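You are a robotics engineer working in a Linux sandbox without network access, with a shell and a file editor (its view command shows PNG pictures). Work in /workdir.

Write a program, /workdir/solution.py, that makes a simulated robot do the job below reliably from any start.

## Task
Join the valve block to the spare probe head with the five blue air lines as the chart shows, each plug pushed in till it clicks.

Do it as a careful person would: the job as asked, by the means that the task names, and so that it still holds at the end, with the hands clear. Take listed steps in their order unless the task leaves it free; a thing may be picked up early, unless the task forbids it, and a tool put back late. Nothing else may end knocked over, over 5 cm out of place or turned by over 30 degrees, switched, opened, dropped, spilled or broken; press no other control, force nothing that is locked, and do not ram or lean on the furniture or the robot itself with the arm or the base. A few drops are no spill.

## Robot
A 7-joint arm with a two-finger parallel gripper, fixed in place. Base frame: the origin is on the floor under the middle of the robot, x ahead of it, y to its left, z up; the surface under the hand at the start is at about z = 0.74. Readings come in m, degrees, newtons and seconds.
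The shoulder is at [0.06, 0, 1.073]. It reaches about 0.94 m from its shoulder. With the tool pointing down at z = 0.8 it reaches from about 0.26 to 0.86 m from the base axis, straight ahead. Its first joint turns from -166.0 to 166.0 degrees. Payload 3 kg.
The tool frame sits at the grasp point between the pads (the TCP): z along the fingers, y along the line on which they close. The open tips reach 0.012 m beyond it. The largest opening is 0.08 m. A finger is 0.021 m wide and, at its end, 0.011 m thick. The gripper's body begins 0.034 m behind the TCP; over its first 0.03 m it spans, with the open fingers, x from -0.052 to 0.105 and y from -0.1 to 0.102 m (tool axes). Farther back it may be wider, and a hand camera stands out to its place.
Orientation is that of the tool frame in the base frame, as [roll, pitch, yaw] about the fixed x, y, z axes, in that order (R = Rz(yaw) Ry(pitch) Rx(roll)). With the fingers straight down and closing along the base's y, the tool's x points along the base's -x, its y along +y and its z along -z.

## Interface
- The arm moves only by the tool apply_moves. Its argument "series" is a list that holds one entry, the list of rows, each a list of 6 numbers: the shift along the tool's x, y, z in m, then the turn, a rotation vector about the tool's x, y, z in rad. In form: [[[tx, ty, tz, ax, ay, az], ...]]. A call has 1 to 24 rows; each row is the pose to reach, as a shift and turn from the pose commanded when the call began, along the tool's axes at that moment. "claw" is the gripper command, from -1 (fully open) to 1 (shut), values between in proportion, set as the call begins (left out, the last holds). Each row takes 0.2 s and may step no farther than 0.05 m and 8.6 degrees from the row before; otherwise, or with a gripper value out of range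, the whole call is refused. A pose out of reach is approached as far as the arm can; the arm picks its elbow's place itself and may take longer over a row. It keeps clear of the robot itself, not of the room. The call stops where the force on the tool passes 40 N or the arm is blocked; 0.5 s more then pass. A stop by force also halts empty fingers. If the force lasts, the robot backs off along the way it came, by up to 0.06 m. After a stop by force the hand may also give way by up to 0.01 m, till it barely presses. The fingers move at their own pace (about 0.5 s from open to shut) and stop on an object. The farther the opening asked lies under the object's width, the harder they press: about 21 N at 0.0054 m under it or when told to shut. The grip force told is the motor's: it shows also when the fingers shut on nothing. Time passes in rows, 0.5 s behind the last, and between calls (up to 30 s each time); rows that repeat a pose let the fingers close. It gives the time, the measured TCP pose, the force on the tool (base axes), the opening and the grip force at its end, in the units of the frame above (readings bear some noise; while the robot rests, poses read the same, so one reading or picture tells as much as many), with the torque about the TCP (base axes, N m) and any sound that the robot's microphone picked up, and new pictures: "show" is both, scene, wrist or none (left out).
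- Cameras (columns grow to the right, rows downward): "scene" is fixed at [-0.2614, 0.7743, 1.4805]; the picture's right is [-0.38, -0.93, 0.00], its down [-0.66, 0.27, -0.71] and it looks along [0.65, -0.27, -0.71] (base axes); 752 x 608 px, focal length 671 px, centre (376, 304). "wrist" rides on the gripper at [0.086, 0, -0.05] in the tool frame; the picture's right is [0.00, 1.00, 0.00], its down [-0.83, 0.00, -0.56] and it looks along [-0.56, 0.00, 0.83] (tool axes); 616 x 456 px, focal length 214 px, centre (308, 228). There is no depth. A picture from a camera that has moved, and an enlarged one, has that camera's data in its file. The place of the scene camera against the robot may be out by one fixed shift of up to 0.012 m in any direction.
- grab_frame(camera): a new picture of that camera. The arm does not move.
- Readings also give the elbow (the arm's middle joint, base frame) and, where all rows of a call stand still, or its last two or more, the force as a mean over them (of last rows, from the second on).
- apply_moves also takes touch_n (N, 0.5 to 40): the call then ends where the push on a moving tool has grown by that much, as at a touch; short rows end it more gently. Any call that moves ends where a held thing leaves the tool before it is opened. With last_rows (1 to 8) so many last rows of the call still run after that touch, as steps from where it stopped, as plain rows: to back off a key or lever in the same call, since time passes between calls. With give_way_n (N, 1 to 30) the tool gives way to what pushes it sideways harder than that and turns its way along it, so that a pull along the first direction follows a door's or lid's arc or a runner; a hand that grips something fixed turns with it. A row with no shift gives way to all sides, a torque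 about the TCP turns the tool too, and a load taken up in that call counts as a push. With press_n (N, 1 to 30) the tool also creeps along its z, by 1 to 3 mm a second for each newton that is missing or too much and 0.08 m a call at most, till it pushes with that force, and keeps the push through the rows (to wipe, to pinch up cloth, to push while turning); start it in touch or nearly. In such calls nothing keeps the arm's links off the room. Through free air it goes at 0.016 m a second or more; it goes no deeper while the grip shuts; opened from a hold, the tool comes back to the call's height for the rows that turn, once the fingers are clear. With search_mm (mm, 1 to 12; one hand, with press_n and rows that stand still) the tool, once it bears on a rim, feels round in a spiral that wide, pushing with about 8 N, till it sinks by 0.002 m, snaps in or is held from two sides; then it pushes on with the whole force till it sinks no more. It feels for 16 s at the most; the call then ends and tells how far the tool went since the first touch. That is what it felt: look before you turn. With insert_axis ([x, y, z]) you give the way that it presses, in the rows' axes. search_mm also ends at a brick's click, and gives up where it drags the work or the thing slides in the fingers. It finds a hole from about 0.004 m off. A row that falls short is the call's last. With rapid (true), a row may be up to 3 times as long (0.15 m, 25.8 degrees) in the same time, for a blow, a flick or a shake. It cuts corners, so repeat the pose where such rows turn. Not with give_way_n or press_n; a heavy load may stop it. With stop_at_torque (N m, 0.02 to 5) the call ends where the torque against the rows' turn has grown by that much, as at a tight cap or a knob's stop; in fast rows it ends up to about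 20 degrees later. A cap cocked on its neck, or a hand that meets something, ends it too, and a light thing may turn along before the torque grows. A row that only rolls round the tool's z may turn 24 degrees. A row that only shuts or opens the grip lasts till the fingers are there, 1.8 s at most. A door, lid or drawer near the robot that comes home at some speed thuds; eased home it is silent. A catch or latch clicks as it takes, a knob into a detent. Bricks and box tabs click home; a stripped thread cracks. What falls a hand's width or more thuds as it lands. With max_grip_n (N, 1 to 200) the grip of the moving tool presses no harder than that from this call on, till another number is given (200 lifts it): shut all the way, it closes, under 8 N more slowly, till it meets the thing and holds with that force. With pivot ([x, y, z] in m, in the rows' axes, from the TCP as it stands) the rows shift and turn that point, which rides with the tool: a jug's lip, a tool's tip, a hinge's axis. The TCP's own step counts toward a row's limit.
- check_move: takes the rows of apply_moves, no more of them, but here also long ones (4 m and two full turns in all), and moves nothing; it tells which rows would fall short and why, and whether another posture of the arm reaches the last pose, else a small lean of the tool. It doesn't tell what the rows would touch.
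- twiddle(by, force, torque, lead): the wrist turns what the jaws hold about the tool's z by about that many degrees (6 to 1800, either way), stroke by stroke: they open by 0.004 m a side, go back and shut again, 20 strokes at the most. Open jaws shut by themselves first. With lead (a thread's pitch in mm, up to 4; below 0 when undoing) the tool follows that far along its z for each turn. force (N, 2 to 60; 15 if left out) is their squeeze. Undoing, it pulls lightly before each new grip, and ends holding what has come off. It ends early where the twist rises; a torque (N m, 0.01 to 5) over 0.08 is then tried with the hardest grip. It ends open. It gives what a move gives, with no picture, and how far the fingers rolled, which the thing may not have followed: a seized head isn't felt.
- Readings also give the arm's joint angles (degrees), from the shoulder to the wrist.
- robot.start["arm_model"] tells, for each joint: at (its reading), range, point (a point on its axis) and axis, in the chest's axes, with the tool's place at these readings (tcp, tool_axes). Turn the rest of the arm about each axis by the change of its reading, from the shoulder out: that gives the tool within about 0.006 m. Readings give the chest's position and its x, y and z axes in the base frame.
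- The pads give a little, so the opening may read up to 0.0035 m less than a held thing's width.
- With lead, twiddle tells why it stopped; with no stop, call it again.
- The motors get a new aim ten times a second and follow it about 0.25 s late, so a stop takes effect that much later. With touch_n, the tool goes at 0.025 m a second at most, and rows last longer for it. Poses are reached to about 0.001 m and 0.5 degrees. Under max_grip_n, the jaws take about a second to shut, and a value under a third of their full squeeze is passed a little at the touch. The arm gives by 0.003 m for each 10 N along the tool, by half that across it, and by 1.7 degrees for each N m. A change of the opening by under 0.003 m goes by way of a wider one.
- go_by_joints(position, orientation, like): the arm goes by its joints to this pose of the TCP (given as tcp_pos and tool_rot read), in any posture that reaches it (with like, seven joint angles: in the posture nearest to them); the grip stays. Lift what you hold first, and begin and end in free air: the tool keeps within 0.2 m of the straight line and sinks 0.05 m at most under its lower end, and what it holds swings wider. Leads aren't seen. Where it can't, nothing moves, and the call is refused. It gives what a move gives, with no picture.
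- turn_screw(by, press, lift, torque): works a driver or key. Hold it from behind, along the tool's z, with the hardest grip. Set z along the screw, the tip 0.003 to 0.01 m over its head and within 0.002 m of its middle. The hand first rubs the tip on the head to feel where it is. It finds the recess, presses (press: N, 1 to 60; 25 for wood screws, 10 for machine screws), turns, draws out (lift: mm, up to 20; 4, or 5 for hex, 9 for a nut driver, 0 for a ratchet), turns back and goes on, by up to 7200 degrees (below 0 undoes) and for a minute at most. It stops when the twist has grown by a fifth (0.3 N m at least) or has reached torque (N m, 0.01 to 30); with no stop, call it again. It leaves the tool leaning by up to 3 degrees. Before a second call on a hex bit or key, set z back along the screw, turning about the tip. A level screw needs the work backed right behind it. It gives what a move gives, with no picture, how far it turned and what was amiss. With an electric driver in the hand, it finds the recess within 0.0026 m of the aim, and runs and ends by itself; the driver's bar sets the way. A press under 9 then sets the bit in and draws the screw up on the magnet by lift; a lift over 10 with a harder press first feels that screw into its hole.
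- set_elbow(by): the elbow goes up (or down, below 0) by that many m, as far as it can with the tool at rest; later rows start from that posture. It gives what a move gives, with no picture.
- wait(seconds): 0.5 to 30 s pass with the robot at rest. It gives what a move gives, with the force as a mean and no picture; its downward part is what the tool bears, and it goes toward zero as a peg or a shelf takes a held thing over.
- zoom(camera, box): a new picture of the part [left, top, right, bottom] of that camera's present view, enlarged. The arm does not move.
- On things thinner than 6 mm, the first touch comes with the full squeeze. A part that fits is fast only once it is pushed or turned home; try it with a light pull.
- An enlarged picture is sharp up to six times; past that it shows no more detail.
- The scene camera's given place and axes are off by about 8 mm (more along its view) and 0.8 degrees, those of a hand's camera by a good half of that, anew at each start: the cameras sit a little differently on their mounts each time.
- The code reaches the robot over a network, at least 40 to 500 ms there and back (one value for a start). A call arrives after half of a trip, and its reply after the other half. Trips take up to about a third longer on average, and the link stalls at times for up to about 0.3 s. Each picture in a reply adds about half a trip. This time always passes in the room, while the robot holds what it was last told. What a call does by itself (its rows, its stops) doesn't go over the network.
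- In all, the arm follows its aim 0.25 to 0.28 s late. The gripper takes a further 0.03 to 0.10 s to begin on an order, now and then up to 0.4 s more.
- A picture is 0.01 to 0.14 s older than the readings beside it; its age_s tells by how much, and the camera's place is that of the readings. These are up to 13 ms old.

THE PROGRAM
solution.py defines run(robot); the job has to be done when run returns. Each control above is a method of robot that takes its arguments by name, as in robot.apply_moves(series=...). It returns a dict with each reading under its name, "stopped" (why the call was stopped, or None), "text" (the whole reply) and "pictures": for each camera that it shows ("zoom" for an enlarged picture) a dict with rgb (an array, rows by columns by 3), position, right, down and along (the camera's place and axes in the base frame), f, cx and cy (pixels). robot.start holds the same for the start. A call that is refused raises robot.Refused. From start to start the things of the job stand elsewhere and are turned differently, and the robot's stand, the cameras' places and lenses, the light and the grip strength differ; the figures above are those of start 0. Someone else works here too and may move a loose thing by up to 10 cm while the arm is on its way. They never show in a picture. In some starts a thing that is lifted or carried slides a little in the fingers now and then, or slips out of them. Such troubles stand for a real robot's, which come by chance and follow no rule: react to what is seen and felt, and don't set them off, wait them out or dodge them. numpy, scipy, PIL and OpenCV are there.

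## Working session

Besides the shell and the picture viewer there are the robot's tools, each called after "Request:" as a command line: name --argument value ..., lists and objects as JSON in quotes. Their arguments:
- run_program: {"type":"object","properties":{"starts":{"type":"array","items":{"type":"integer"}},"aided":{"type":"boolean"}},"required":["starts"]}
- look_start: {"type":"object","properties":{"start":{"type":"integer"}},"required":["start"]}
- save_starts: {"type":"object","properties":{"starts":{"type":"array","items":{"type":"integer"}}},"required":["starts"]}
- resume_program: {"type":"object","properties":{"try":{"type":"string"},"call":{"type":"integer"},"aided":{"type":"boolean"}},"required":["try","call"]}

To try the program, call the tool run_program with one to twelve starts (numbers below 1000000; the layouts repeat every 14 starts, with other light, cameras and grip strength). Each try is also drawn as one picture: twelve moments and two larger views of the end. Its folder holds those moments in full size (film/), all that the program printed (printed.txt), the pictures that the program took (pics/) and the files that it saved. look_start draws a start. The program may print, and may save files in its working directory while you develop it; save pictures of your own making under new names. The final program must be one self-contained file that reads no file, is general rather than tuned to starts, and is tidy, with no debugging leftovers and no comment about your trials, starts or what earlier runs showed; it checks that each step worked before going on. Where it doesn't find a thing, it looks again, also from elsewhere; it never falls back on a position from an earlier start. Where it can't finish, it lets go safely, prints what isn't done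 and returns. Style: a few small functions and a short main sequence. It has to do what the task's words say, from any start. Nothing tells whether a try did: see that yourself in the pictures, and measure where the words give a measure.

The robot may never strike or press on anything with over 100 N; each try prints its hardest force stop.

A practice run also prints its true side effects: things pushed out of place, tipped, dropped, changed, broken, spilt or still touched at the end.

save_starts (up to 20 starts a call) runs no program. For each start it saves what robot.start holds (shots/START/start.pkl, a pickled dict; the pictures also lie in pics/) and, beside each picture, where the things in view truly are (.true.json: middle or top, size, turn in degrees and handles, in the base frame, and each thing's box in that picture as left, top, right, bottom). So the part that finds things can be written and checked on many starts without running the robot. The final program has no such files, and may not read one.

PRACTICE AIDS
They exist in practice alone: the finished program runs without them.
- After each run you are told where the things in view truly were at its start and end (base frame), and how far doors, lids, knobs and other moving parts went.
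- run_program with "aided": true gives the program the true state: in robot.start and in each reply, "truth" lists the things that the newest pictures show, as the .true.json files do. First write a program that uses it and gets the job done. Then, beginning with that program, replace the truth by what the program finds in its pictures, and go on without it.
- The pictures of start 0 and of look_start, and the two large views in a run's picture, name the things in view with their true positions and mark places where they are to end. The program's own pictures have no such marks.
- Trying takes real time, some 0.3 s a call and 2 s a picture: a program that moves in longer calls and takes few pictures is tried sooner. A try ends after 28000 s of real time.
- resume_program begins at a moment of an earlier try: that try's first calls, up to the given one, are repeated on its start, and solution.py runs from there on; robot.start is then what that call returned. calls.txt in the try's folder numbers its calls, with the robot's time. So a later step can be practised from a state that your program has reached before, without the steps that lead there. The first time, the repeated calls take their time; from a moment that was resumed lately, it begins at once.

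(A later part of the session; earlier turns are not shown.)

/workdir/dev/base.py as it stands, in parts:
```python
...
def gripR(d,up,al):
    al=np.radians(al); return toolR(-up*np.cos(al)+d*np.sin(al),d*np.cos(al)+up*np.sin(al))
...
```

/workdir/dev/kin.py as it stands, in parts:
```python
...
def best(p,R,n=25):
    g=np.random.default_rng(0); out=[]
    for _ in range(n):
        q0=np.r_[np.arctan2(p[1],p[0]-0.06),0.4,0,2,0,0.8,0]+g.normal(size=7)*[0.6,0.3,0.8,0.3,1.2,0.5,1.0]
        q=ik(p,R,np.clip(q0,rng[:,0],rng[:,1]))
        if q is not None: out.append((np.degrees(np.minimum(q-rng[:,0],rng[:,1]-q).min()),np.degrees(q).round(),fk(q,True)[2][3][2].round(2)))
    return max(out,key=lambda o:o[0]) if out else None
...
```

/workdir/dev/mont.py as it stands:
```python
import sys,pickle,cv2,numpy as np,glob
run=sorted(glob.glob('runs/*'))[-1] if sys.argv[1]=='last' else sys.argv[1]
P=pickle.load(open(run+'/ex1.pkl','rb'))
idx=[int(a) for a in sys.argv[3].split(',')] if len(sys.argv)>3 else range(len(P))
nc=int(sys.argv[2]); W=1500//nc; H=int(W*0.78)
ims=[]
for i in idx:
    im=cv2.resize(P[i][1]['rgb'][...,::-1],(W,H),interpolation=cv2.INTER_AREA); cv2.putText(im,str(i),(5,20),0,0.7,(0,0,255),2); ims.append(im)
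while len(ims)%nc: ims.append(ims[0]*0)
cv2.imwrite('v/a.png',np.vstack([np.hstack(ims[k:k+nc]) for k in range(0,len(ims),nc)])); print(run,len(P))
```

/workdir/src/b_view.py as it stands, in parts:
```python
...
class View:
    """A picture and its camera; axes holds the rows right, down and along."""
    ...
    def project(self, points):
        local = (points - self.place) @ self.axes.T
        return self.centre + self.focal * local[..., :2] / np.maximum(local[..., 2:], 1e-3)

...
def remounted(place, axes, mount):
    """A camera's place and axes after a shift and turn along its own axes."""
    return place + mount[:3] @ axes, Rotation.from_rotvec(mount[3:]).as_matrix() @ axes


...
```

View /workdir/v/lay.png

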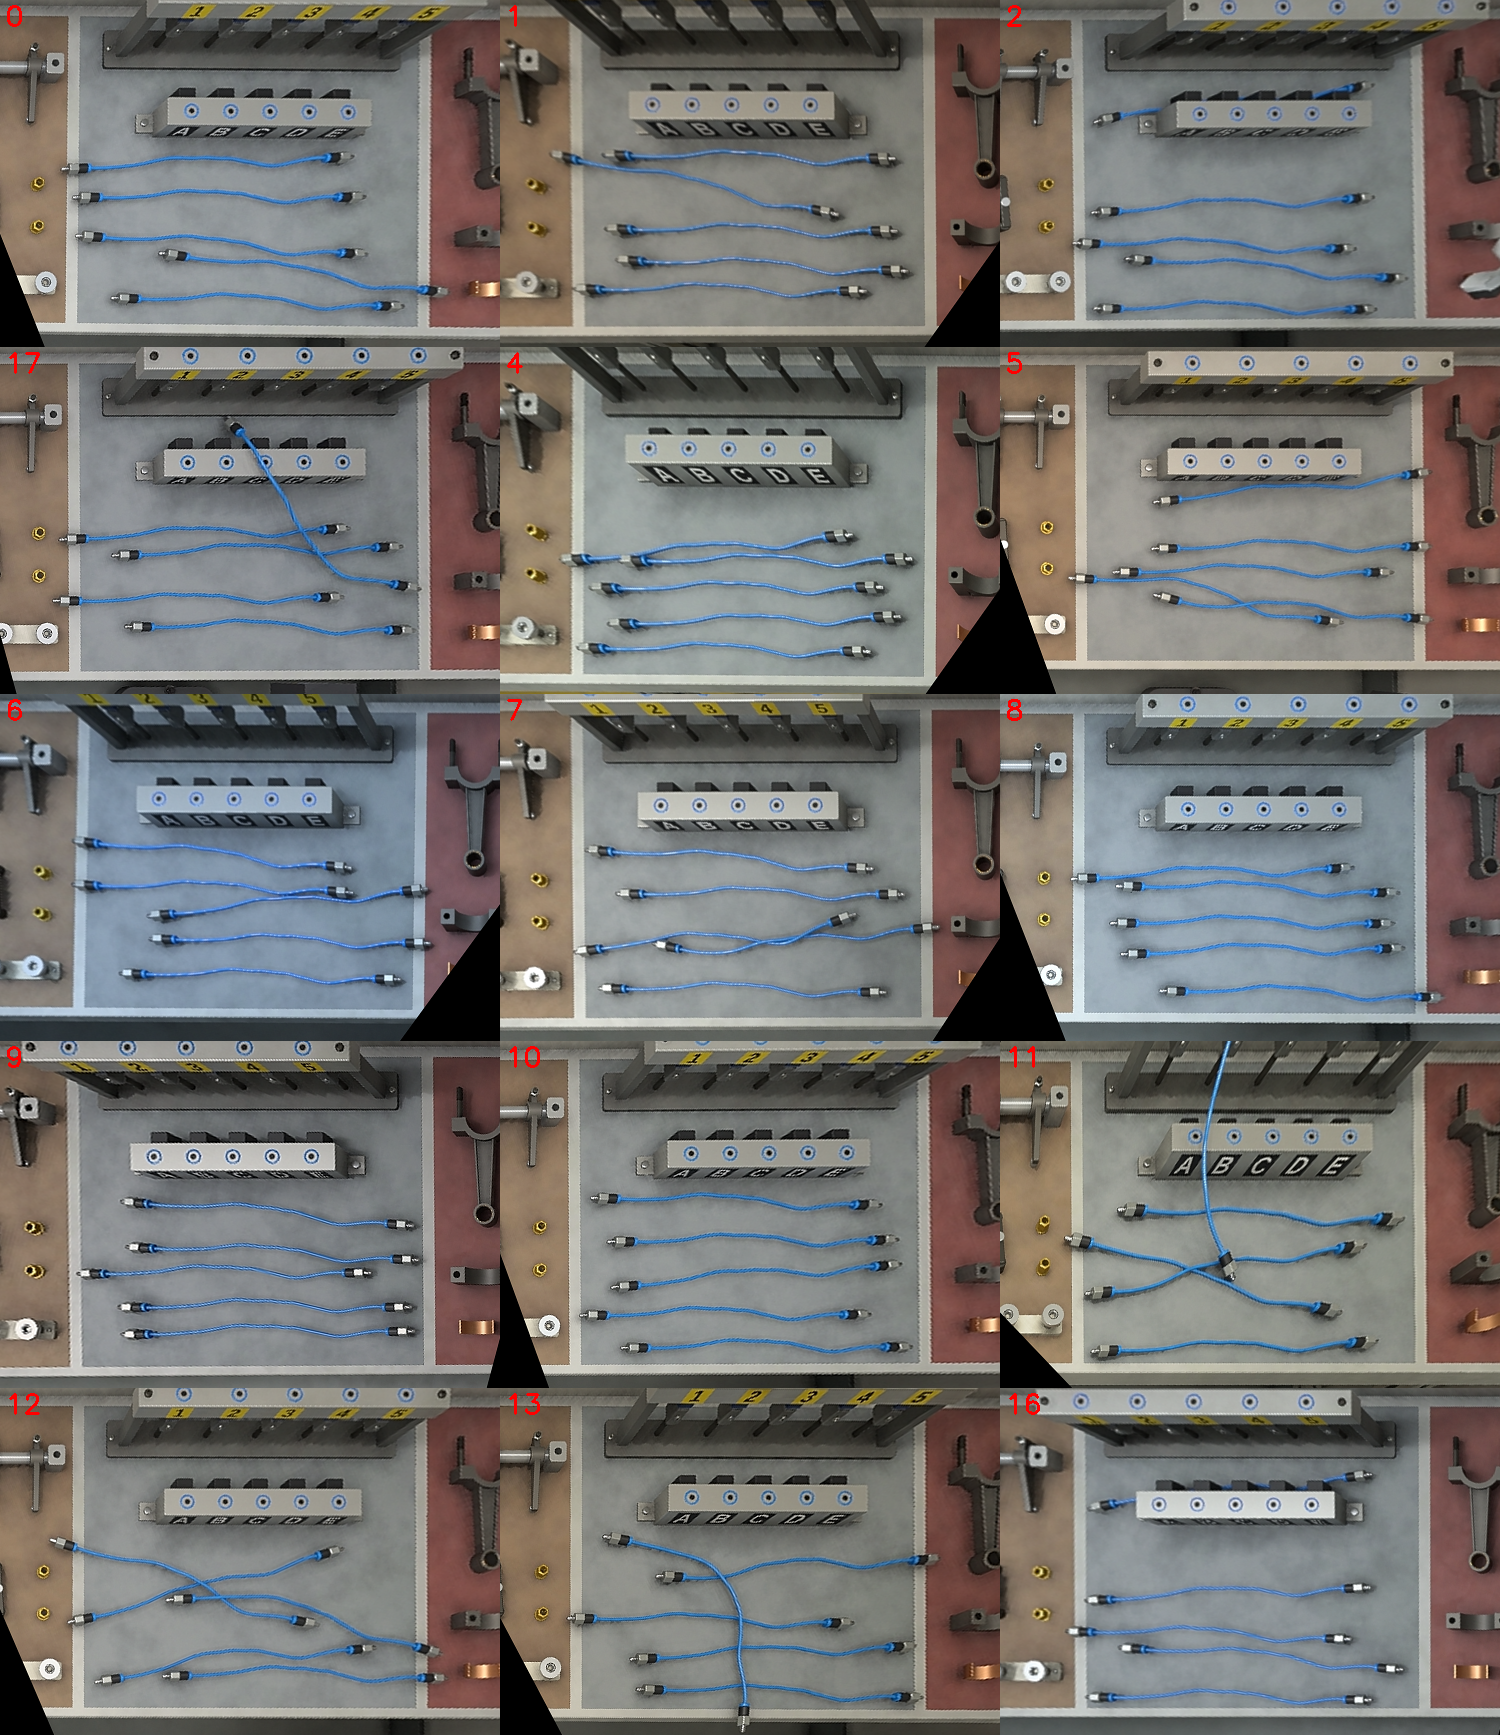

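View /workdir/v/a.png

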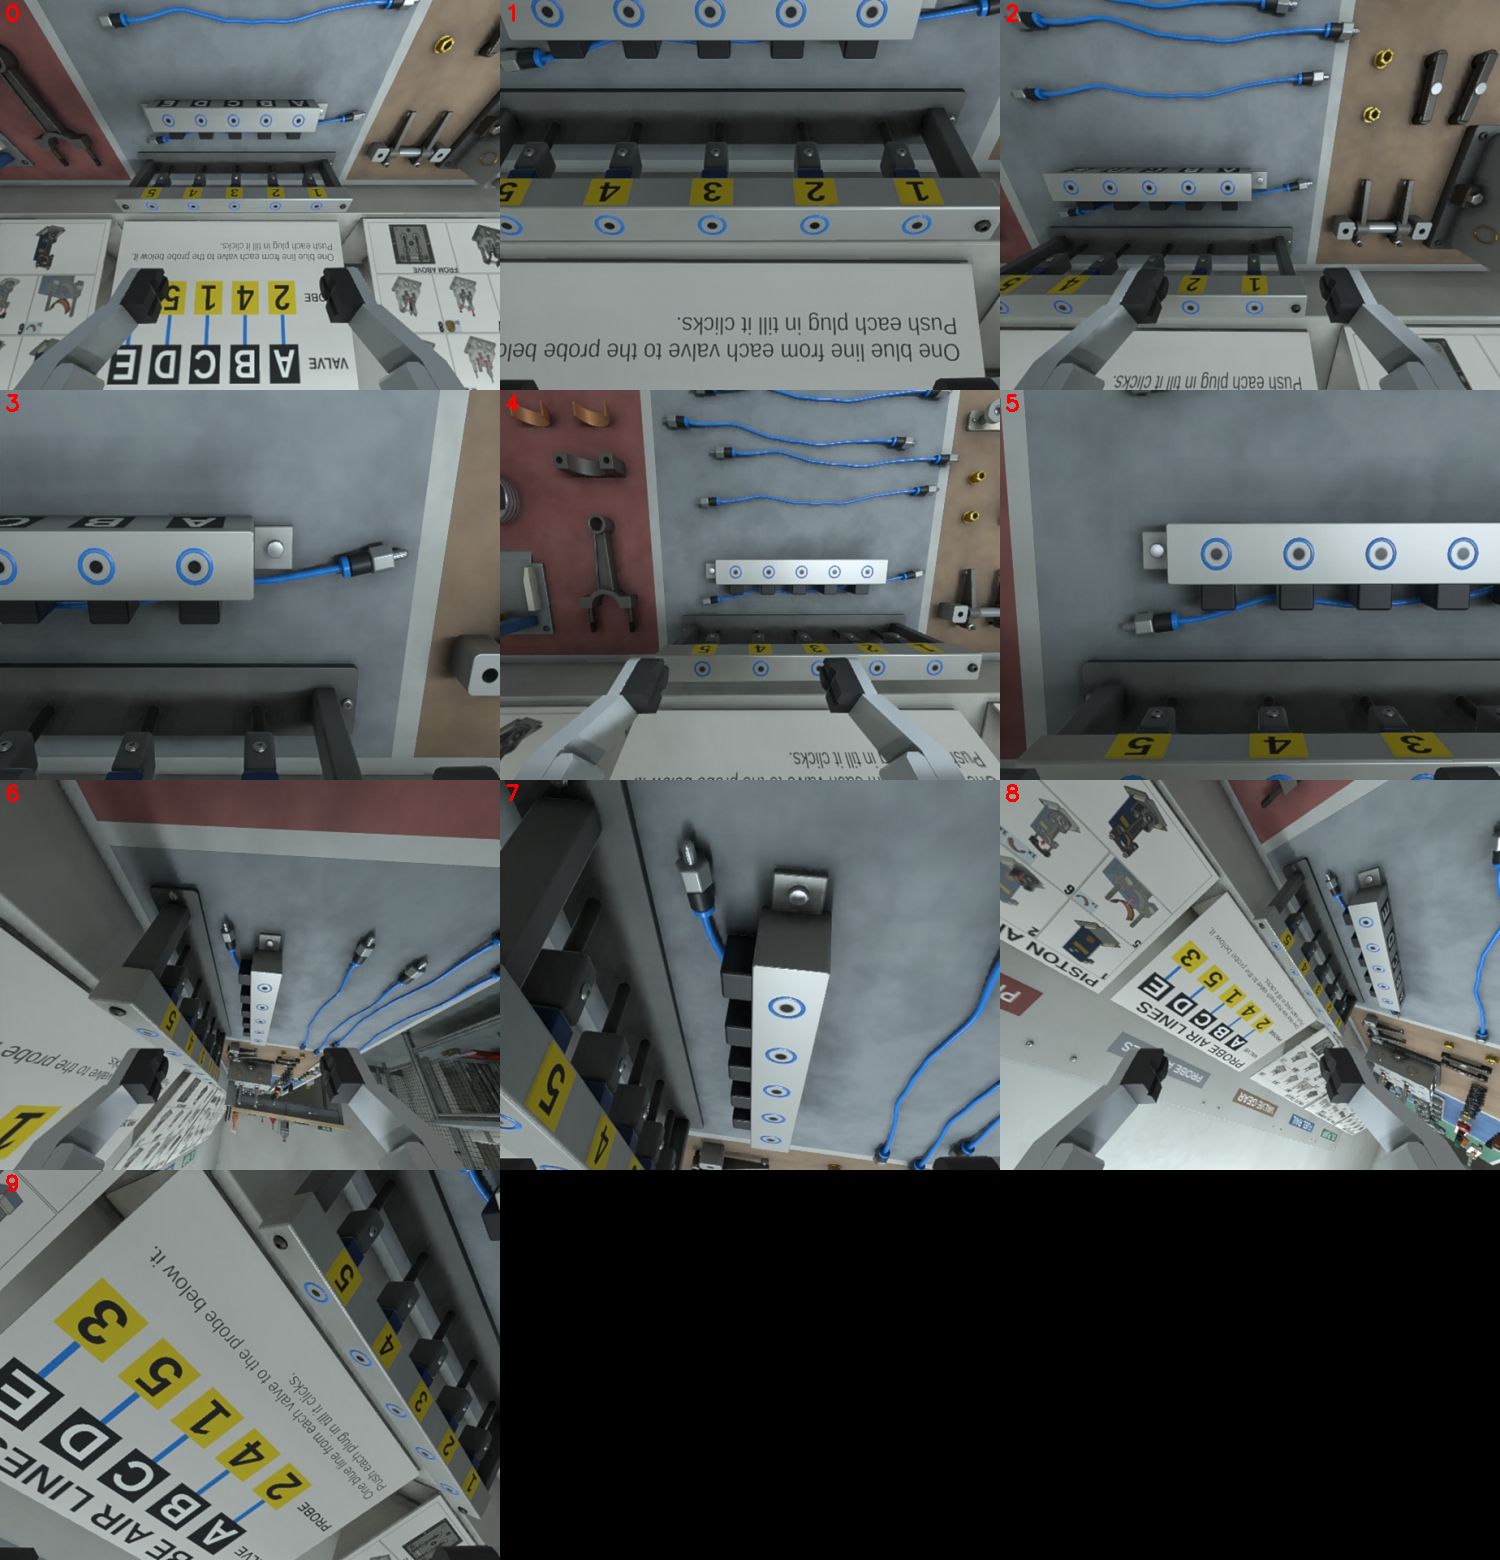

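```bash
cd /workdir && python dev/mont.py runs/005_start0 4; cat runs/006_start0/printed.txt | cut -c1-420 | head -30; cat runs/005_start0/printed.txt | cut -c1-600 | tail -12
```

```text
runs/005_start0 10
rel [0.    0.    0.003] time: 35.2 | tcp_pos: [0.2914, 0.7093, 0.8129] | tool_rot: [180.0, 45.0, -135.1] | wrist_force: [0.1, -0.3, -0.9] | mean force: [0.05, 0.21, 0.06] | moment: [-0.03, 0.0, -0.05] | finger_gap: 0.0105 | finger_force: 20.9 | joint angles: [107.9, 59.3, -38.3, 101.9, 7.0, -7.1, 43.4]
rel [ 0.0011 -0.0011  0.    ] time: 36.7 | tcp_pos: [0.2924, 0.7089, 0.8119] | tool_rot: [180.0, 45.0, -135.1] | wrist_force: [0.2, -0.6, 0.5] | mean force: [0.0, 0.09, 0.16] | moment: [-0.01, 0.03, 0.0] | finger_gap: 0.0105 | finger_force: 20.7 | joint angles: [107.7, 59.4, -38.2, 101.8, 7.0, -7.2, 43.4]
rel [-0.     -0.     -0.0015] time: 38.4 | tcp_pos: [0.2933, 0.7087, 0.8109] | tool_rot: [180.0, 45.0, -135.1] | wrist_force: [-0.1, 0.2, 0.2] | mean force: [0.01, -0.1, -0.32] | moment: [0.0, 0.0, -0.02] | finger_gap: 0.0105 | finger_force: 21.0 | joint angles: [107.5, 59.5, -38.1, 101.8, 7.0, -7.3, 43.3]
rel [-0.     -0.     -0.0015] time: 40.2 | tcp_pos: [0.2932, 0.7087, 0.8089] | tool_rot: [180.0, 45.0, -135.1] | wrist_force: [-0.7, -0.5, 0.4] | mean force: [0.16, 0.23, -0.46] | moment: [-0.03, 0.02, 0.0] | finger_gap: 0.0105 | finger_force: 21.0 | joint angles: [107.5, 59.8, -38.1, 101.6, 7.0, -7.4, 43.4]
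rel [-0.     -0.     -0.0015] time: 42.0 | tcp_pos: [0.2919, 0.7081, 0.8074] | tool_rot: [180.0, 45.0, -135.1] | wrist_force: [0.3, 0.6, -0.5] | mean force: [0.09, -0.46, -0.38] | moment: [0.0, -0.01, 0.02] | finger_gap: 0.0105 | finger_force: 20.7 | joint angles: [107.7, 60.0, -38.1, 101.7, 7.2, -7.5, 43.5]
rel [-0.     -0.     -0.0015] time: 43.7 | tcp_pos: [0.2933, 0.7081, 0.8061] | tool_rot: [180.0, 45.1, -135.2] | wrist_force: [0.6, 2.0, 1.2] | mean force: [0.95, 0.05, 2.3] | moment: [0.08, 0.0, 0.05] | finger_gap: 0.0105 | finger_force: 21.5 | joint angles: [107.5, 60.2, -38.1, 101.6, 7.2, -7.7, 43.5]
rel [-0.     -0.     -0.0015] time: 45.5 | tcp_pos: [0.2931, 0.708, 0.8057] | tool_rot: [180.0, 45.3, -135.2] | wrist_force: [2.4, 1.9, 4.5] | mean force: [2.19, 1.2, 4.11] | moment: [0.08, -0.14, -0.01] | finger_gap: 0.0104 | finger_force: 20.8 | joint angles: [107.7, 60.4, -38.3, 101.6, 7.4, -7.9, 43.7]
rel [-0.     -0.     -0.0015] time: 47.2 | tcp_pos: [0.2931, 0.7073, 0.8035] | tool_rot: [179.9, 45.2, -135.2] | wrist_force: [0.9, 0.5, 4.5] | mean force: [0.97, 0.73, 4.83] | moment: [0.05, -0.09, -0.02] | finger_gap: 0.0104 | finger_force: 20.9 | joint angles: [107.6, 60.6, -38.2, 101.6, 7.4, -8.1, 43.7]
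rel [-0.     -0.     -0.0015] time: 48.9 | tcp_pos: [0.293, 0.7074, 0.803] | tool_rot: [-179.9, 45.2, -135.2] | wrist_force: [2.3, -1.0, 6.1] | mean force: [1.93, -1.07, 6.37] | moment: [0.03, -0.13, -0.01] | finger_gap: 0.0104 | finger_force: 21.4 | joint angles: [107.8, 60.8, -38.3, 101.5, 7.5, -8.0, 43.8]
rel [-0.     -0.     -0.0015] time: 50.7 | tcp_pos: [0.2931, 0.7074, 0.8027] | tool_rot: [180.0, 45.3, -135.2] | wrist_force: [0.6, -2.2, 8.3] | mean force: [1.82, -2.21, 8.86] | moment: [0.01, -0.1, -0.07] | finger_gap: 0.0104 | finger_force: 20.9 | joint angles: [107.8, 60.9, -38.4, 101.5, 7.6, -8.0, 43.8]
rel [-0.     -0.     -0.0015] time: 52.5 | tcp_pos: [0.2934, 0.7076, 0.802] | tool_rot: [-179.9, 45.2, -135.2] | wrist_force: [1.2, -3.7, 8.9] | mean force: [0.75, -4.2, 10.0] | moment: [-0.01, -0.12, -0.04] | finger_gap: 0.0104 | finger_force: 21.2 | joint angles: [107.7, 61.0, -38.3, 101.3, 7.6, -7.9, 43.8]
rel [-0.     -0.     -0.0015] time: 54.2 | tcp_pos: [0.2932, 0.7075, 0.8014] | tool_rot: [180.0, 45.4, -135.3] | wrist_force: [1.2, -2.6, 12.8] | mean force: [0.91, -3.01, 12.17] | moment: [-0.01, -0.16, -0.05] | finger_gap: 0.0104 | finger_force: 21.4 | joint angles: [107.8, 61.2, -38.4, 101.3, 7.7, -8.2, 43.9]
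rel [-0.     -0.     -0.0015] time: 56.1 | tcp_pos: [0.2934, 0.7075, 0.7986] | tool_rot: [179.9, 45.3, -135.3] | wrist_force: [1.0, -1.9, 10.1] | mean force: [0.73, -1.41, 9.38] | moment: [0.03, -0.09, 0.0] | finger_gap: 0.0104 | finger_force: 21.3 | joint angles: [107.5, 61.4, -38.1, 101.1, 7.6, -8.3, 43.9] | heard: snap
rel [-0.     -0.     -0.0015] time: 57.9 | tcp_pos: [0.2937, 0.7075, 0.7978] | tool_rot: [179.8, 45.5, -135.4] | wrist_force: [2.2, 0.1, 11.0] | mean force: [2.54, -0.7, 11.71] | moment: [0.06, -0.1, -0.05] | finger_gap: 0.0104 | finger_force: 20.9 | joint angles: [107.6, 61.7, -38.2, 101.0, 7.8, -8.5, 44.0]
rel [-0.     -0.     -0.0015] time: 59.6 | tcp_pos: [0.2936, 0.7075, 0.7977] | tool_rot: [179.8, 45.5, -135.4] | wrist_force: [2.2, -0.8, 13.5] | mean force: [2.58, -1.25, 13.82] | moment: [0.09, -0.12, -0.07] | finger_gap: 0.0104 | finger_force: 21.2 | joint angles: [107.6, 61.7, -38.2, 101.0, 7.9, -8.6, 44.1]
rel [-0.     -0.     -0.0015] time: 61.4 | tcp_pos: [0.2936, 0.7075, 0.7977] | tool_rot: [179.7, 45.6, -135.4] | wrist_force: [2.3, -1.5, 15.9] | mean force: [2.24, -1.77, 15.44] | moment: [0.05, -0.13, -0.06] | finger_gap: 0.0104 | finger_force: 21.0 | joint angles: [107.7, 61.8, -38.3, 101.0, 7.9, -8.7, 44.1]
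time: 61.4
tcp_pos: [0.2936, 0.7075, 0.7977]
tool_rot: [179.7, 45.6, -135.4]
wrist_force: [2.3, -1.5, 15.9]
mean force: [2.24, -1.77, 15.44]
moment: [0.05, -0.13, -0.06]
finger_gap: 0.0104
finger_force: 21.0
joint angles: [107.7, 61.8, -38.3, 101.0, 7.9, -8.7, 44.1]
elbow: [0.0165, 0.3081, 1.164]
joints allow a turn about the tool's z of: [130.0, -320.0]
chest position: [-0.0001, -0.0003, 1.0733]
chest axes: [[1.0, 0.0, 0.0001], [0.0, 1.0, 0.0004], [-0.0001, -0.0004, 1.0]] dict_keys(['stopped', 'text', 'time', 'tcp_pos', 'tool_rot', 'wrist_force', 'mean force', 'moment', 'finger_gap', 'finger_force', 'joint angles', 'elbow', "joints allow a turn about the tool's z of", 'chest position', 'chest axes', 'truth', 'pictures'])
rel [0.     0.     0.0015] time: 63.7 | tcp_pos: [0.2937, 0.7076, 0.7977] | tool_rot: [179.9, 45.4, -135.4] | wrist_force: [1.8, -3.7, 14.4] | mean force: [1.29, -3.65, 14.52] | moment: [-0.03, -0.11, -0.02] | finger_gap: 0.0104 | finger_force: 21.4 | joint angles: [107.6, 61.7, -38.2, 101.0, 7.9, -8.4, 44.0]
rel [-0.   -0.   -0.01] time: 43.4 | tcp_pos: [0.2913, 0.7102, 0.8094] | tool_rot: [179.9, 45.0, -135.2] | wrist_force: [-1.3, 0.0, 0.2] | moment: [-0.03, 0.0, -0.02] | finger_gap: 0.0108 | finger_force: 21.2 | joint angles: [107.7, 59.9, -38.2, 101.4, 7.2, -7.2, 43.5]
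time: 45.4 | tcp_pos: [0.2915, 0.7098, 0.809] | tool_rot: [-180.0, 45.0, -135.1] | wrist_force: [-0.3, 0.4, -0.7] | mean force: [0.23, -0.1, -0.34] | moment: [-0.01, -0.01, -0.01] | finger_gap: 0.0109 | finger_force: 21.2 | joint angles: [107.7, 59.9, -38.2, 101.4, 7.2, -7.2, 43.5]
rel [ 0.0007 -0.0007  0.    ] time: 46.6 | tcp_pos: [0.2926, 0.7096, 0.8089] | tool_rot: [-180.0, 45.0, -135.1] | wrist_force: [0.7, -0.9, 0.6] | moment: [-0.03, 0.0, 0.01] | finger_gap: 0.0109 | finger_force: 21.2 | joint angles: [107.5, 59.9, -38.1, 101.5, 7.1, -7.3, 43.4]
rel [-0.0007  0.0007 -0.    ] time: 47.7 | tcp_pos: [0.2926, 0.7097, 0.8089] | tool_rot: [-180.0, 45.0, -135.1] | wrist_force: [0.9, -0.6, -0.2] | moment: [-0.03, 0.0, 0.0] | finger_gap: 0.0109 | finger_force: 21.3 | joint angles: [107.5, 59.9, -38.1, 101.5, 7.1, -7.3, 43.4]
rel [0.0007 0.0007 0.    ] time: 48.9 | tcp_pos: [0.2916, 0.7099, 0.8091] | tool_rot: [-180.0, 45.0, -135.1] | wrist_force: [-0.9, 0.3, -1.2] | moment: [0.0, -0.01, 0.01] | finger_gap: 0.0109 | finger_force: 20.8 | joint angles: [107.7, 59.9, -38.2, 101.4, 7.2, -7.2, 43.5]
rel [-0.0007 -0.0007 -0.    ] time: 50.1 | tcp_pos: [0.2926, 0.7096, 0.8079] | tool_rot: [-180.0, 45.0, -135.1] | wrist_force: [-1.1, -0.2, -0.5] | moment: [-0.02, -0.02, -0.02] | finger_gap: 0.0109 | finger_force: 20.3 | joint angles: [107.5, 60.0, -38.1, 101.4, 7.2, -7.3, 43.4]
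rel [-0.    -0.    -0.016] time: 52.2 | tcp_pos: [0.2917, 0.7087, 0.807] | tool_rot: [-180.0, 45.0, -135.1] | wrist_force: [-0.6, -0.2, 1.6] | moment: [0.01, -0.01, 0.02] | finger_gap: 0.0109 | finger_force: 21.1 | joint angles: [107.7, 60.1, -38.1, 101.6, 7.3, -7.5, 43.5] | stopped in row 6: the force on the tool changed by as much as was asked; the commanded pose now lies on the row's line, as far along as the tool got
time: 57.2 | tcp_pos: [0.2936, 0.7082, 0.7999] | tool_rot: [-179.2, 45.6, -134.8] | wrist_force: [-0.8, -1.3, -2.6] | mean force: [0.26, -1.7, 7.25] | moment: [-0.03, 0.0, -0.01] | finger_gap: 0.0108 | finger_force: 21.1 | joint angles: [108.4, 61.9, -39.0, 101.0, 8.1, -7.9, 44.0] | the tool went since the first touch: [0.0019, -0.0006, -0.007] | stopped in row 6: it sank and bears again, or is held from two sides; the commanded pose is now the measured one
time: 59.8 | tcp_pos: [0.2936, 0.7082, 0.7999] | tool_rot: [-179.2, 45.5, -134.8] | wrist_force: [-1.0, -2.4, -6.7] | mean force: [-0.55, -2.23, -6.77] | moment: [-0.1, 0.09, -0.01] | finger_gap: 0.0105 | finger_force: 20.5 | joint angles: [108.3, 61.8, -38.9, 101.0, 8.1, -7.8, 44.0]
rel [0 0 0] time: 62.2 | tcp_pos: [0.2936, 0.7084, 0.8001] | tool_rot: [-179.3, 45.4, -134.9] | wrist_force: [-0.7, -0.4, -0.6] | mean force: [-0.16, -0.14, -0.43] | moment: [-0.02, -0.02, 0.01] | finger_gap: 0.0246 | finger_force: 0.0 | joint angles: [108.2, 61.7, -38.8, 100.9, 8.0, -7.6, 43.9]
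rel [-0.0283 -0.0283  0.04  ] time: 64.4 | tcp_pos: [0.264, 0.6774, 0.839] | tool_rot: [-179.5, 45.8, -135.0] | wrist_force: [-0.4, 0.2, -0.1] | moment: [-0.02, -0.02, 0.02] | finger_gap: 0.0246 | finger_force: 0.1 | joint angles: [116.4, 54.2, -43.0, 112.6, 9.1, -9.5, 43.5]
rel [-0.0707 -0.0707  0.2   ] time: 69.0 | tcp_pos: [0.1879, 0.6081, 1.0381] | tool_rot: [-179.5, 45.8, -135.1] | wrist_force: [0.7, 0.8, 0.2] | moment: [-0.04, 0.01, 0.0] | finger_gap: 0.0246 | finger_force: 0.0 | joint angles: [160.4, 33.3, -80.9, 132.7, 8.3, 6.5, 39.1]
```

View /workdir/v/a.png

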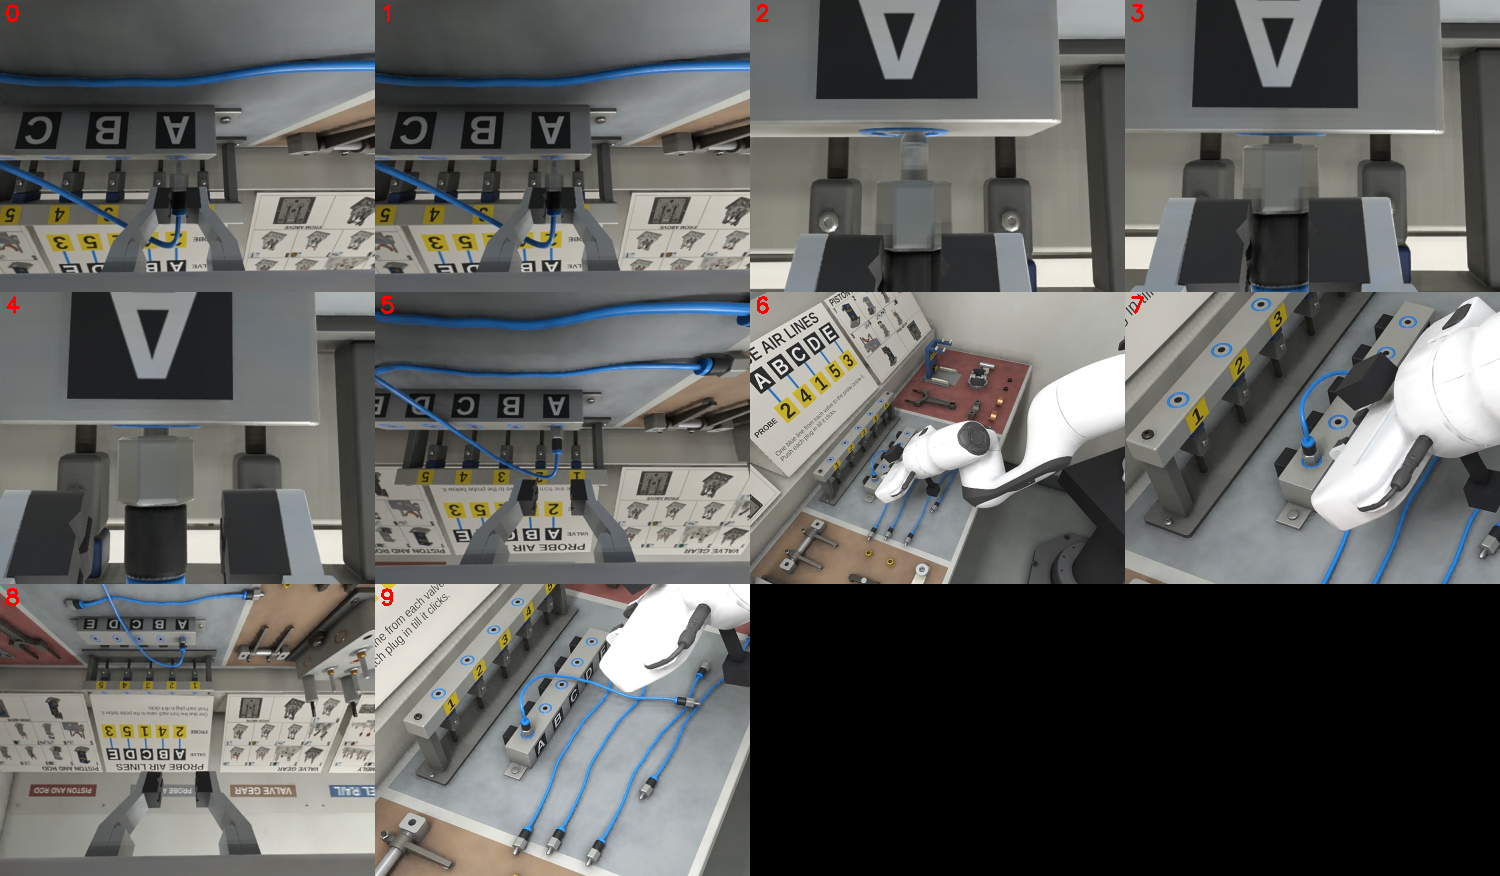

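```bash
cd /workdir && df -h . | tail -1 && python - <<'E'
import pickle
d=pickle.load(open('shots/0/start.pkl','rb'))
print(d.keys()); print(d['arm_model']['range']); print({k:v for k,v in d['pictures']['wrist'].items() if k!='rgb'})
E
cat > src/a_head.py <<'E'
"""Joins the valve block to the probe head with the five air lines, as the chart shows.

Work is done in the bench frame: its origin lies on the bench under the middle valve,
x runs along the valves, y toward the probe head and z up. Lengths are in metres and
angles in degrees. A tool pose is [x, y, z, azimuth, lean, roll]: the hand's camera is on
the side of the azimuth, and the fingers lean that way from straight down.
"""
from dataclasses import dataclass
from itertools import product

import cv2
import numpy as np
from scipy import ndimage
from scipy.optimize import least_squares, linear_sum_assignment
from scipy.spatial.transform import Rotation

X, Y, Z = np.eye(3)
BENCH_HEIGHT = 0.74
PORT_NAMES = "ABCDE12345"
PORTS = np.array([[0.048 * k, 0.0, 0.036] for k in range(-2, 3)]
                 + [[0.064 * k, 0.095, 0.112] for k in range(-2, 3)])
RING_RADIUS = 0.008

# A plug is placed by its grip point, on its axis in the black sleeve.
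# Its parts: from, to (toward the tip), radius, how blue, how dark.
PLUG_PARTS = [(0.019, 0.029, 0.0025, 0, 0), (0.007, 0.019, 0.007, 0, 0), (-0.005, 0.007, 0.006, 0, 1),
              (-0.009, -0.005, 0.0055, 1, 0), (-0.015, -0.009, 0.002, 1, 0)]
TIP, NIPPLE, LYING_HEIGHT, HOSE = 0.029, 0.010, 0.0065, 0.31

CAMERA_PLACE = np.array([0.086, 0.0, -0.05])
CAMERA_AXES = np.array([[0.0, 1.0, 0.0], [-0.827, 0.0, -0.562], [-0.562, 0.0, 0.827]])
CAMERA_TILT = 34.2
FRONT = -90.0


class Setback(Exception):
    """A step did not work out."""


@dataclass
class Plug:
    point: np.ndarray
    axis: np.ndarray
    score: float = 1.0


def unit(v):
    return np.asarray(v, float) / np.linalg.norm(v, axis=-1, keepdims=True)


def level(azimuth):
    """The level direction at this many degrees from x."""
    a = np.radians(azimuth)
    return np.stack([np.cos(a), np.sin(a), np.zeros_like(a)], -1)


def azimuth_of(v):
    return np.degrees(np.arctan2(v[1], v[0]))


def wrapped(angle):
    return (angle + 180) % 360 - 180


def turn(axis, degrees):
    return Rotation.from_rotvec(np.radians(degrees) * np.asarray(axis, float)).as_matrix()


def pose_at(point, azimuth, lean, roll=0.0):
    return np.r_[point, azimuth, lean, roll]


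def axes_of(pose):
    return Rotation.from_euler("xyz", [180 + pose[5], -pose[4], pose[3]], degrees=True).as_matrix()


def pose_from(point, axes):
    roll, pitch, yaw = Rotation.from_matrix(axes).as_euler("xyz", degrees=True)
    return pose_at(point, yaw, -pitch, wrapped(roll - 180))


def shifted(pose, shift):
    return np.r_[pose[:3] + shift, pose[3:]]


def viewpoint(target, distance, azimuth, tilt):
    """The pose in which the hand's camera looks at target, tilted toward azimuth from straight above."""
    pose = pose_at(target, azimuth, CAMERA_TILT - tilt)
    return shifted(pose, -axes_of(pose) @ (CAMERA_PLACE + distance * CAMERA_AXES[2]))


E
cat > src/c_arm.py <<'E'
# ---------------------------------------------------------------- the arm

class Arm:
    """The robot, commanded and read in the bench frame."""

    def __init__(self, robot):
        self.robot, self.reply, self.sounds = robot, robot.start, []
        self.lens = robot.start["pictures"]["wrist"]
        self.mount = np.zeros(6)
        self.set_frame(np.zeros(3), np.eye(3))

    def set_frame(self, origin, axes):
        self.origin, self.frame = origin, axes
        self.base = -origin @ axes
        self.aim = self.pose

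    @property
    def pose(self):
        axes = Rotation.from_euler("xyz", self.reply["tool_rot"], degrees=True).as_matrix()
        return pose_from((self.reply["tcp_pos"] - self.origin) @ self.frame, self.frame.T @ axes)

    @property
    def force(self):
        return np.array(self.reply.get("mean force", self.reply["wrist_force"])) @ self.frame

    def unwound(self, pose):
        """The pose with its azimuth counted from the robot's side, so that the wrist stays in its range."""
        home = azimuth_of(self.base - pose[:3])
        return np.r_[pose[:3], home + wrapped(pose[3] - home), pose[4:]]

    def row(self, pose):
        axes = axes_of(self.aim)
        twist = Rotation.from_matrix(axes.T @ axes_of(pose)).as_rotvec()
        return [float(v) for v in np.r_[(pose[:3] - self.aim[:3]) @ axes, twist]]

    def note(self, reply, aim):
        """Takes in a reply; the aim is kept while the tool follows it, as rows count from the aim."""
        self.reply = reply
        self.sounds += [line for line in reply["text"].splitlines() if line.startswith("heard")]
        miss = self.pose - aim
        miss[3:] = wrapped(miss[3:])
        follows = not reply["stopped"] and np.linalg.norm(miss[:3]) < 0.0025 and np.abs(miss[3:]).max() < 1.5
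        self.aim = aim + miss * (0.25 if follows else 1)
        log_reply(self, miss)  # dev

    def run_rows(self, poses, **options):
        self.note(self.robot.apply_moves(series=[[self.row(pose) for pose in poses]], **options), poses[-1])
        return self.reply["stopped"]

    def path(self, waypoints, step):
        poses, here = [], self.unwound(self.aim)
        for there in map(self.unwound, waypoints):
            change = np.abs(there - here)
            count = max(np.linalg.norm(change[:3]) / step, (np.hypot(*change[3:5]) + change[5]) / 8, 1)
            poses += list(np.linspace(here, there, int(np.ceil(count)) + 1)[1:])
            here = there
        return poses

    def move(self, *waypoints, step=0.045, **options):
        """Goes through the waypoints; returns why it stopped early, or None."""
        poses = self.path(waypoints, step)
        poses.append(poses[-1])
        for first in range(0, len(poses), 24):
            if self.run_rows(poses[first:first + 24], **options):
                break
        return self.reply["stopped"]

    def go(self, *waypoints, **options):
        """A move that has to arrive."""
        stopped = self.move(*waypoints, **options)
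        if stopped or np.linalg.norm(self.pose[:3] - waypoints[-1][:3]) > 0.01:
            raise Setback(f"a move fell short ({stopped or 'out of reach'})")

    def open_to(self, gap):
        self.run_rows([self.aim] * 4, claw=1 - gap / 0.04)

    def view_of(self, picture, mount):
        axes = np.array([picture["right"], picture["down"], picture["along"]])
        place, axes = remounted(np.array(picture["position"]), axes, mount)
        return View(picture["rgb"], (place - self.origin) @ self.frame, axes @ self.frame,
                    picture["f"], np.array([picture["cx"], picture["cy"]]))

    def look(self, points, margin):
        """An enlarged picture of these points, with a margin around them, from the hand's camera."""
        size = np.array(self.lens["rgb"].shape[1::-1])
        local = ((np.atleast_2d(points) - self.pose[:3]) @ axes_of(self.pose) - CAMERA_PLACE) @ CAMERA_AXES.T
        spots = np.vstack([(local[:, :2] + s) / np.maximum(local[:, 2:], 0.02) for s in (-margin, margin)])
        pixels = size / 2 + self.lens["f"] * spots
        box = size * np.clip((np.ptp(pixels, axis=0) / size).max(), 1 / 6, 1)
        corner = np.clip((pixels.min(0) + pixels.max(0) - box) / 2, 0, size - box)
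        reply = self.robot.zoom(camera="wrist", box=[int(v) for v in np.r_[corner, corner + box]])
        view = self.view_of(reply["pictures"]["zoom"], self.mount)
        record(self, view, reply)  # dev
        return view


E
cat > dev/hooks.py <<'E'


import pickle as _pickle, sys as _sys, time as _time
_REC = []
_T0 = _time.time()
np.set_printoptions(suppress=True, linewidth=200)
def log(*a):
    print(*[np.round(x, 4) if isinstance(x, (np.ndarray, float)) else
            f"Plug({np.round(x.point*1000,1)},az{azimuth_of(x.axis):.0f},ax{np.round(x.axis,2)},s{x.score:.2f})" if isinstance(x, Plug) else x for x in a])
def _who(skip=('log_reply','note','run_rows','move','go','record','look','_who','<listcomp>','<lambda>','shot')):
    f = _sys._getframe(1)
    while f.f_code.co_name in skip: f = f.f_back
    return f.f_code.co_name
def log_reply(arm, miss):
    r = arm.reply
    extra = [l[:110] for l in r['text'].splitlines() if l.startswith(('heard', 'stopped', 'the tool went', 'row', 'fell'))]
    print(f"  [{r['time']:.0f} {_who()}]", np.round(arm.pose[:3]*1000, 1), np.round(arm.pose[3:]).astype(int), 'miss', np.round(np.linalg.norm(miss[:3])*1000, 1), np.round(np.abs(miss[3:]).max(), 1),
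          'F', np.round(arm.force, 1), 'gap', round(r['finger_gap']*1000, 1), 'q', np.round(r['joint angles']).astype(int).tolist(), 'el', round(r['elbow'][2], 2), *extra)
def _truth(arm, reply):
    t = reply.get('truth') or []
    if isinstance(t, dict): t = t.get('things', [])
    return [((np.array(x['centre']) - arm.origin) @ arm.frame, x.get('yaw', 0) - azimuth_of(arm.frame[:, 0]), x.get('tilt')) for x in t if x.get('name') == 'air line plug']
def record(arm, view, reply, label=None):
    _REC.append(dict(label=label or _who(), jpg=cv2.imencode('.jpg', view.rgb, [cv2.IMWRITE_JPEG_QUALITY, 97, cv2.IMWRITE_JPEG_SAMPLING_FACTOR, cv2.IMWRITE_JPEG_SAMPLING_FACTOR_444])[1], cam=(view.place, view.axes, view.focal, view.centre), pose=arm.pose,
                     truth=_truth(arm, reply), time=arm.reply['time'], gap=arm.reply['finger_gap'], frame=(arm.origin, arm.frame, arm.mount)))
    print(f"  <pic {len(_REC)-1} {_REC[-1]['label']}>")
def shot(arm, label='scene'):
    c = arm.view_of(arm.robot.start['pictures']['scene'], np.zeros(6)) if 'scene' in arm.robot.start.get('pictures', {}) else arm.scene
    px = c.project(np.array(list(product([-0.22, 0.22], [-0.26, 0.12], [0, 0.18]))))
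    lo, hi = np.clip(px.min(0), 0, [752, 608]), np.clip(px.max(0), 0, [752, 608])
    r = arm.robot.zoom(camera='scene', box=[int(v) for v in np.r_[lo, hi]])
    record(arm, arm.view_of(r['pictures']['zoom'], np.zeros(6)), r, label)
_run = run
def run(robot):
    try: _run(robot)
    finally:
        _pickle.dump(_REC, open('rec.pkl', 'wb')); print('real time', round(_time.time() - _T0))
E
cat > build.py <<'E'
import sys,glob
parts=sorted(glob.glob('src/*.py'))
mode=sys.argv[1] if len(sys.argv)>1 else 'dev'
text=''.join(open(p).read() for p in parts)
if mode=='final':
    text=''.join(l for l in text.splitlines(True) if not l.rstrip().endswith('# dev')).rstrip()+'\n'
else:
    if mode!='dev': text+='\n\n'+open(mode).read()
    text+=open('dev/hooks.py').read()
compile(text,'solution.py','exec')
open('solution.py','w').write(text); print(len(text.splitlines()),'lines')
E
cat > dev/lib.py <<'E'
import glob,pickle,sys,time
exec(''.join(open(p).read() for p in sorted(glob.glob('/workdir/src/*.py')))+'\nrun=globals().get("run")\n'+open('/workdir/dev/hooks.py').read())
def rundir(name):
    return sorted(glob.glob('/workdir/runs/*'))[-1] if name=='last' else sorted(glob.glob(f'/workdir/runs/{name}*'))[0]
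def load(name): return pickle.load(open(rundir(name)+'/rec.pkl','rb'))
def rgb_of(e): return cv2.imdecode(e['jpg'],1)
def view(e): return View(rgb_of(e),*e['cam'])
def montage(ims,nc,path='/workdir/v/a.png',W=1500):
    w=W//nc; h=int(w*ims[0].shape[0]/ims[0].shape[1])
    ims=[cv2.resize(np.ascontiguousarray(i[...,::-1]),(w,h),interpolation=cv2.INTER_AREA) for i in ims]
    while len(ims)%nc: ims.append(ims[0]*0)
    cv2.imwrite(path,np.vstack([np.hstack(ims[k:k+nc]) for k in range(0,len(ims),nc)]))
def tag(im,s):
    im=np.ascontiguousarray(im); cv2.putText(im,s,(5,28),0,0.9,(255,0,0),2); return im
E
cat > dev/m.py <<'E'
"""m.py RUN NCOLS [labels or indices or a-b]"""
exec(open('/workdir/dev/lib.py').read())
R=load(sys.argv[1]); sel=sys.argv[3].split(',') if len(sys.argv)>3 else None
def want(i,e):
    if sel is None: return True
    for s in sel:
        if s==str(i) or s==e['label']: return True
        if '-' in s and int(s.split('-')[0])<=i<=int(s.split('-')[1]): return True
ims=[tag(rgb_of(e),f"{i} {e['label']}") for i,e in enumerate(R) if want(i,e)]
montage(ims,int(sys.argv[2])); print(len(R),len(ims))
E
sed -i 's/^    log("calibrate"\(.*\)$/    log("calibrate"\1  # dev/' src/b_view.py; tail -8 src/b_view.py
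```

```text
/dev/vda        252G  1.6G   80G   2% /
dict_keys(['stopped', 'text', 'time', 'tcp_pos', 'tool_rot', 'wrist_force', 'moment', 'finger_gap', 'finger_force', 'joint angles', 'elbow', 'chest position', 'chest axes', 'pictures', 'arm_model'])
[[-164.0, 164.0], [-99.0, 99.0], [-164.0, 164.0], [6.0, 174.0], [-164.0, 164.0], [-33.0, 179.0], [-209.0, 119.0]]
{'position': array([0.2812, 0.3568, 1.1573]), 'right': array([-1.3e-03,  1.0e+00, -1.0e-04]), 'down': array([0.8268, 0.0011, 0.5625]), 'along': array([ 5.625e-01,  7.000e-04, -8.268e-01]), 'f': 213.9, 'cx': 308.0, 'cy': 228.0, 'age_s': 0.118}

    fit = least_squares(misfit, np.zeros(14), loss="soft_l1", x_scale=[1e-3] * 9 + [0.1] + [1e-3] * 3 + [0.1])
    log("calibrate", len(seen), np.round(np.std(fit.fun), 2), np.round(fit.x * 1000, 1))  # dev
    if np.median(np.abs(fit.fun)) > 2:
        raise Setback("the views of the ports disagree")
    return fit.x[:6], ports_of(fit.x)
```

```bash
cd /workdir && cat > dev/k2.py <<'E'
from kin import *
Bn=pickle.load(open('dev/benches.pkl','rb'))
for i in (0,3):
  o,u=Bn[i]; u=np.r_[u,0]; v=np.cross(Z,u); O=np.r_[o,0.74]; W=lambda a,b,c:O+a*u+b*v+c*Z
  for (a,b) in ((-0.22,-0.1),(0.2,-0.2)):
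    print('layout',i,a,b, 'home', np.degrees(np.arctan2((np.array([0.06,0,0])-W(a,b,0))@v,(np.array([0.06,0,0])-W(a,b,0))@u)).round())
    for az in range(-240,120,30):
        d=np.cos(np.radians(az))*u+np.sin(np.radians(az))*v
        r=best(W(a,b,0.016),gripR(d,Z,45),12)
        print('   ',az,None if r is None else (round(r[0]),r[1].astype(int).tolist(),r[2]))
E
PYTHONPATH=dev python dev/k2.py; grep -h "joint angles" runs/003_start0/printed.txt | sed 's/.*tcp_pos/tcp_pos/; s/wrist_force.*joint angles//' | cut -c1-150 | head -20
```

```text
joint angles: [58.0, 36.7, 12.3, 82.6, -8.4, 61.5, 27.6]
joint angles: [61.6, 41.2, 17.3, 79.2, -12.9, 61.6, 11.7]
joint angles: [55.1, 27.7, 8.1, 99.8, -4.5, 52.7, 45.5]
joint angles: [59.8, 62.0, 13.7, 31.0, -2.7, 108.5, 26.0]
joint angles: [42.4, 21.6, 20.0, 116.7, -13.0, 41.6, -41.8]
joint angles: [77.7, 35.0, 0.0, 92.9, -2.1, 50.5, 106.5]
joint angles: [59.1, 9.4, 19.3, 125.0, 56.2, 49.2, -27.9]
joint angles: [61.7, 9.5, 16.7, 124.6, 56.1, 49.8, 62.3]
joint angles: [61.7, 9.5, 16.7, 124.6, 56.1, 49.8, 62.3]Traceback (most recent call last):
  File "/workdir/dev/k2.py", line 1, in <module>
    from kin import *
  File "/workdir/dev/kin.py", line 2, in <module>
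    from base import *
  File "/workdir/dev/base.py", line 1, in <module>
    import numpy as np, cv2, pickle, time
ModuleNotFoundError: No module named 'cv2'
```

```bash
cd /workdir && echo $PYTHONPATH; python dev/k2.py
```

```text
layout 0 -0.22 -0.1 home -53.0
    -240 (29, [112, 65, -27, 79, 135, 3, 78], np.float64(1.14))
    -210 (44, [91, 55, -6, 88, 111, 18, 58], np.float64(1.19))
    -180 (43, [76, 56, 4, 86, 73, 35, 60], np.float64(1.18))
    -150 (34, [73, 65, 3, 68, 50, 61, 57], np.float64(1.13))
    -120 None
    -90 None
    -60 None
    -30 None
    0 None
    30 (25, [93, 74, 1, 50, -45, 78, -54], np.float64(1.08))
    60 (40, [98, 59, -10, 80, -55, 44, -61], np.float64(1.17))
    90 (44, [74, 55, 13, 89, -100, 33, -60], np.float64(1.19))
layout 0 0.2 -0.2 home -87.0
    -240 (26, [77, 32, -28, 139, 138, 42, 27], np.float64(1.3))
    -210 (40, [-1, 40, 42, 134, 85, 17, 22], np.float64(1.28))
    -180 (50, [84, 48, -47, 124, 87, 78, 20], np.float64(1.24))
    -150 (59, [40, 39, -1, 115, 39, 64, 23], np.float64(1.27))
    -120 (55, [43, 44, 0, 104, 19, 75, 14], np.float64(1.24))
    -90 (53, [48, 46, 0, 99, 1, 80, 2], np.float64(1.23))
    -60 (54, [55, 45, 0, 102, -15, 77, -12], np.float64(1.24))
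    -30 (59, [63, 40, -4, 112, -32, 65, -23], np.float64(1.26))
    0 (52, [24, 44, 39, 122, -78, 74, -19], np.float64(1.26))
    30 (41, [40, 32, 18, 133, -95, 51, -25], np.float64(1.3))
    60 (34, [40, 29, 12, 137, -130, 38, -21], np.float64(1.31))
    90 (4, [-41, 84, 61, 143, -160, 53, -96], np.float64(1.06))
layout 3 -0.22 -0.1 home -40.0
    -240 (21, [40, 35, 10, 124, -143, 29, -25], np.float64(1.29))
    -210 (11, [81, 39, -27, 125, 153, 30, 35], np.float64(1.27))
    -180 (50, [37, 35, 10, 123, 114, 28, 25], np.float64(1.28))
    -150 (55, [69, 42, -29, 119, 91, 61, 32], np.float64(1.26))
    -120 (56, [37, 43, 3, 107, 47, 59, 33], np.float64(1.25))
    -90 (49, [38, 50, 3, 92, 26, 76, 26], np.float64(1.21))
    -60 (43, [43, 56, 4, 80, 8, 88, 13], np.float64(1.18))
    -30 (42, [50, 57, 3, 77, -8, 90, -4], np.float64(1.18))
    0 (46, [57, 53, 1, 87, -23, 81, -20], np.float64(1.2))
    30 (53, [64, 46, -4, 102, -39, 65, -32], np.float64(1.24))
    60 (59, [50, 40, 10, 115, -72, 55, -32], np.float64(1.26))
    90 (52, [80, 39, -26, 122, -94, 23, -28], np.float64(1.27))
layout 3 0.2 -0.2 home -88.0
    -240 (10, [-140, 82, 29, 164, -152, 23, -176], np.float64(1.05))
    -210 (9, [-51, 20, 31, 165, 104, 36, -7], np.float64(1.35))
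    -180 (15, [47, 36, -56, 159, 88, 74, -3], np.float64(1.3))
    -150 (23, [49, 39, -55, 151, 69, 75, -11], np.float64(1.29))
    -120 (28, [50, 37, -49, 146, 49, 69, -18], np.float64(1.29))
    -90 (29, [62, 41, -50, 145, 38, 65, -29], np.float64(1.28))
    -60 (26, [81, 49, -56, 148, 36, 60, -45], np.float64(1.25))
    -30 (24, [-48, 42, 56, 150, -68, 77, 13], np.float64(1.28))
    0 (16, [-49, 43, 60, 158, -88, 81, 5], np.float64(1.28))
    30 (9, [46, 19, -23, 165, -100, 38, 5], np.float64(1.35))
    60 (3, [22, 16, -4, 171, -137, 49, 8], np.float64(1.36))
    90 None
```

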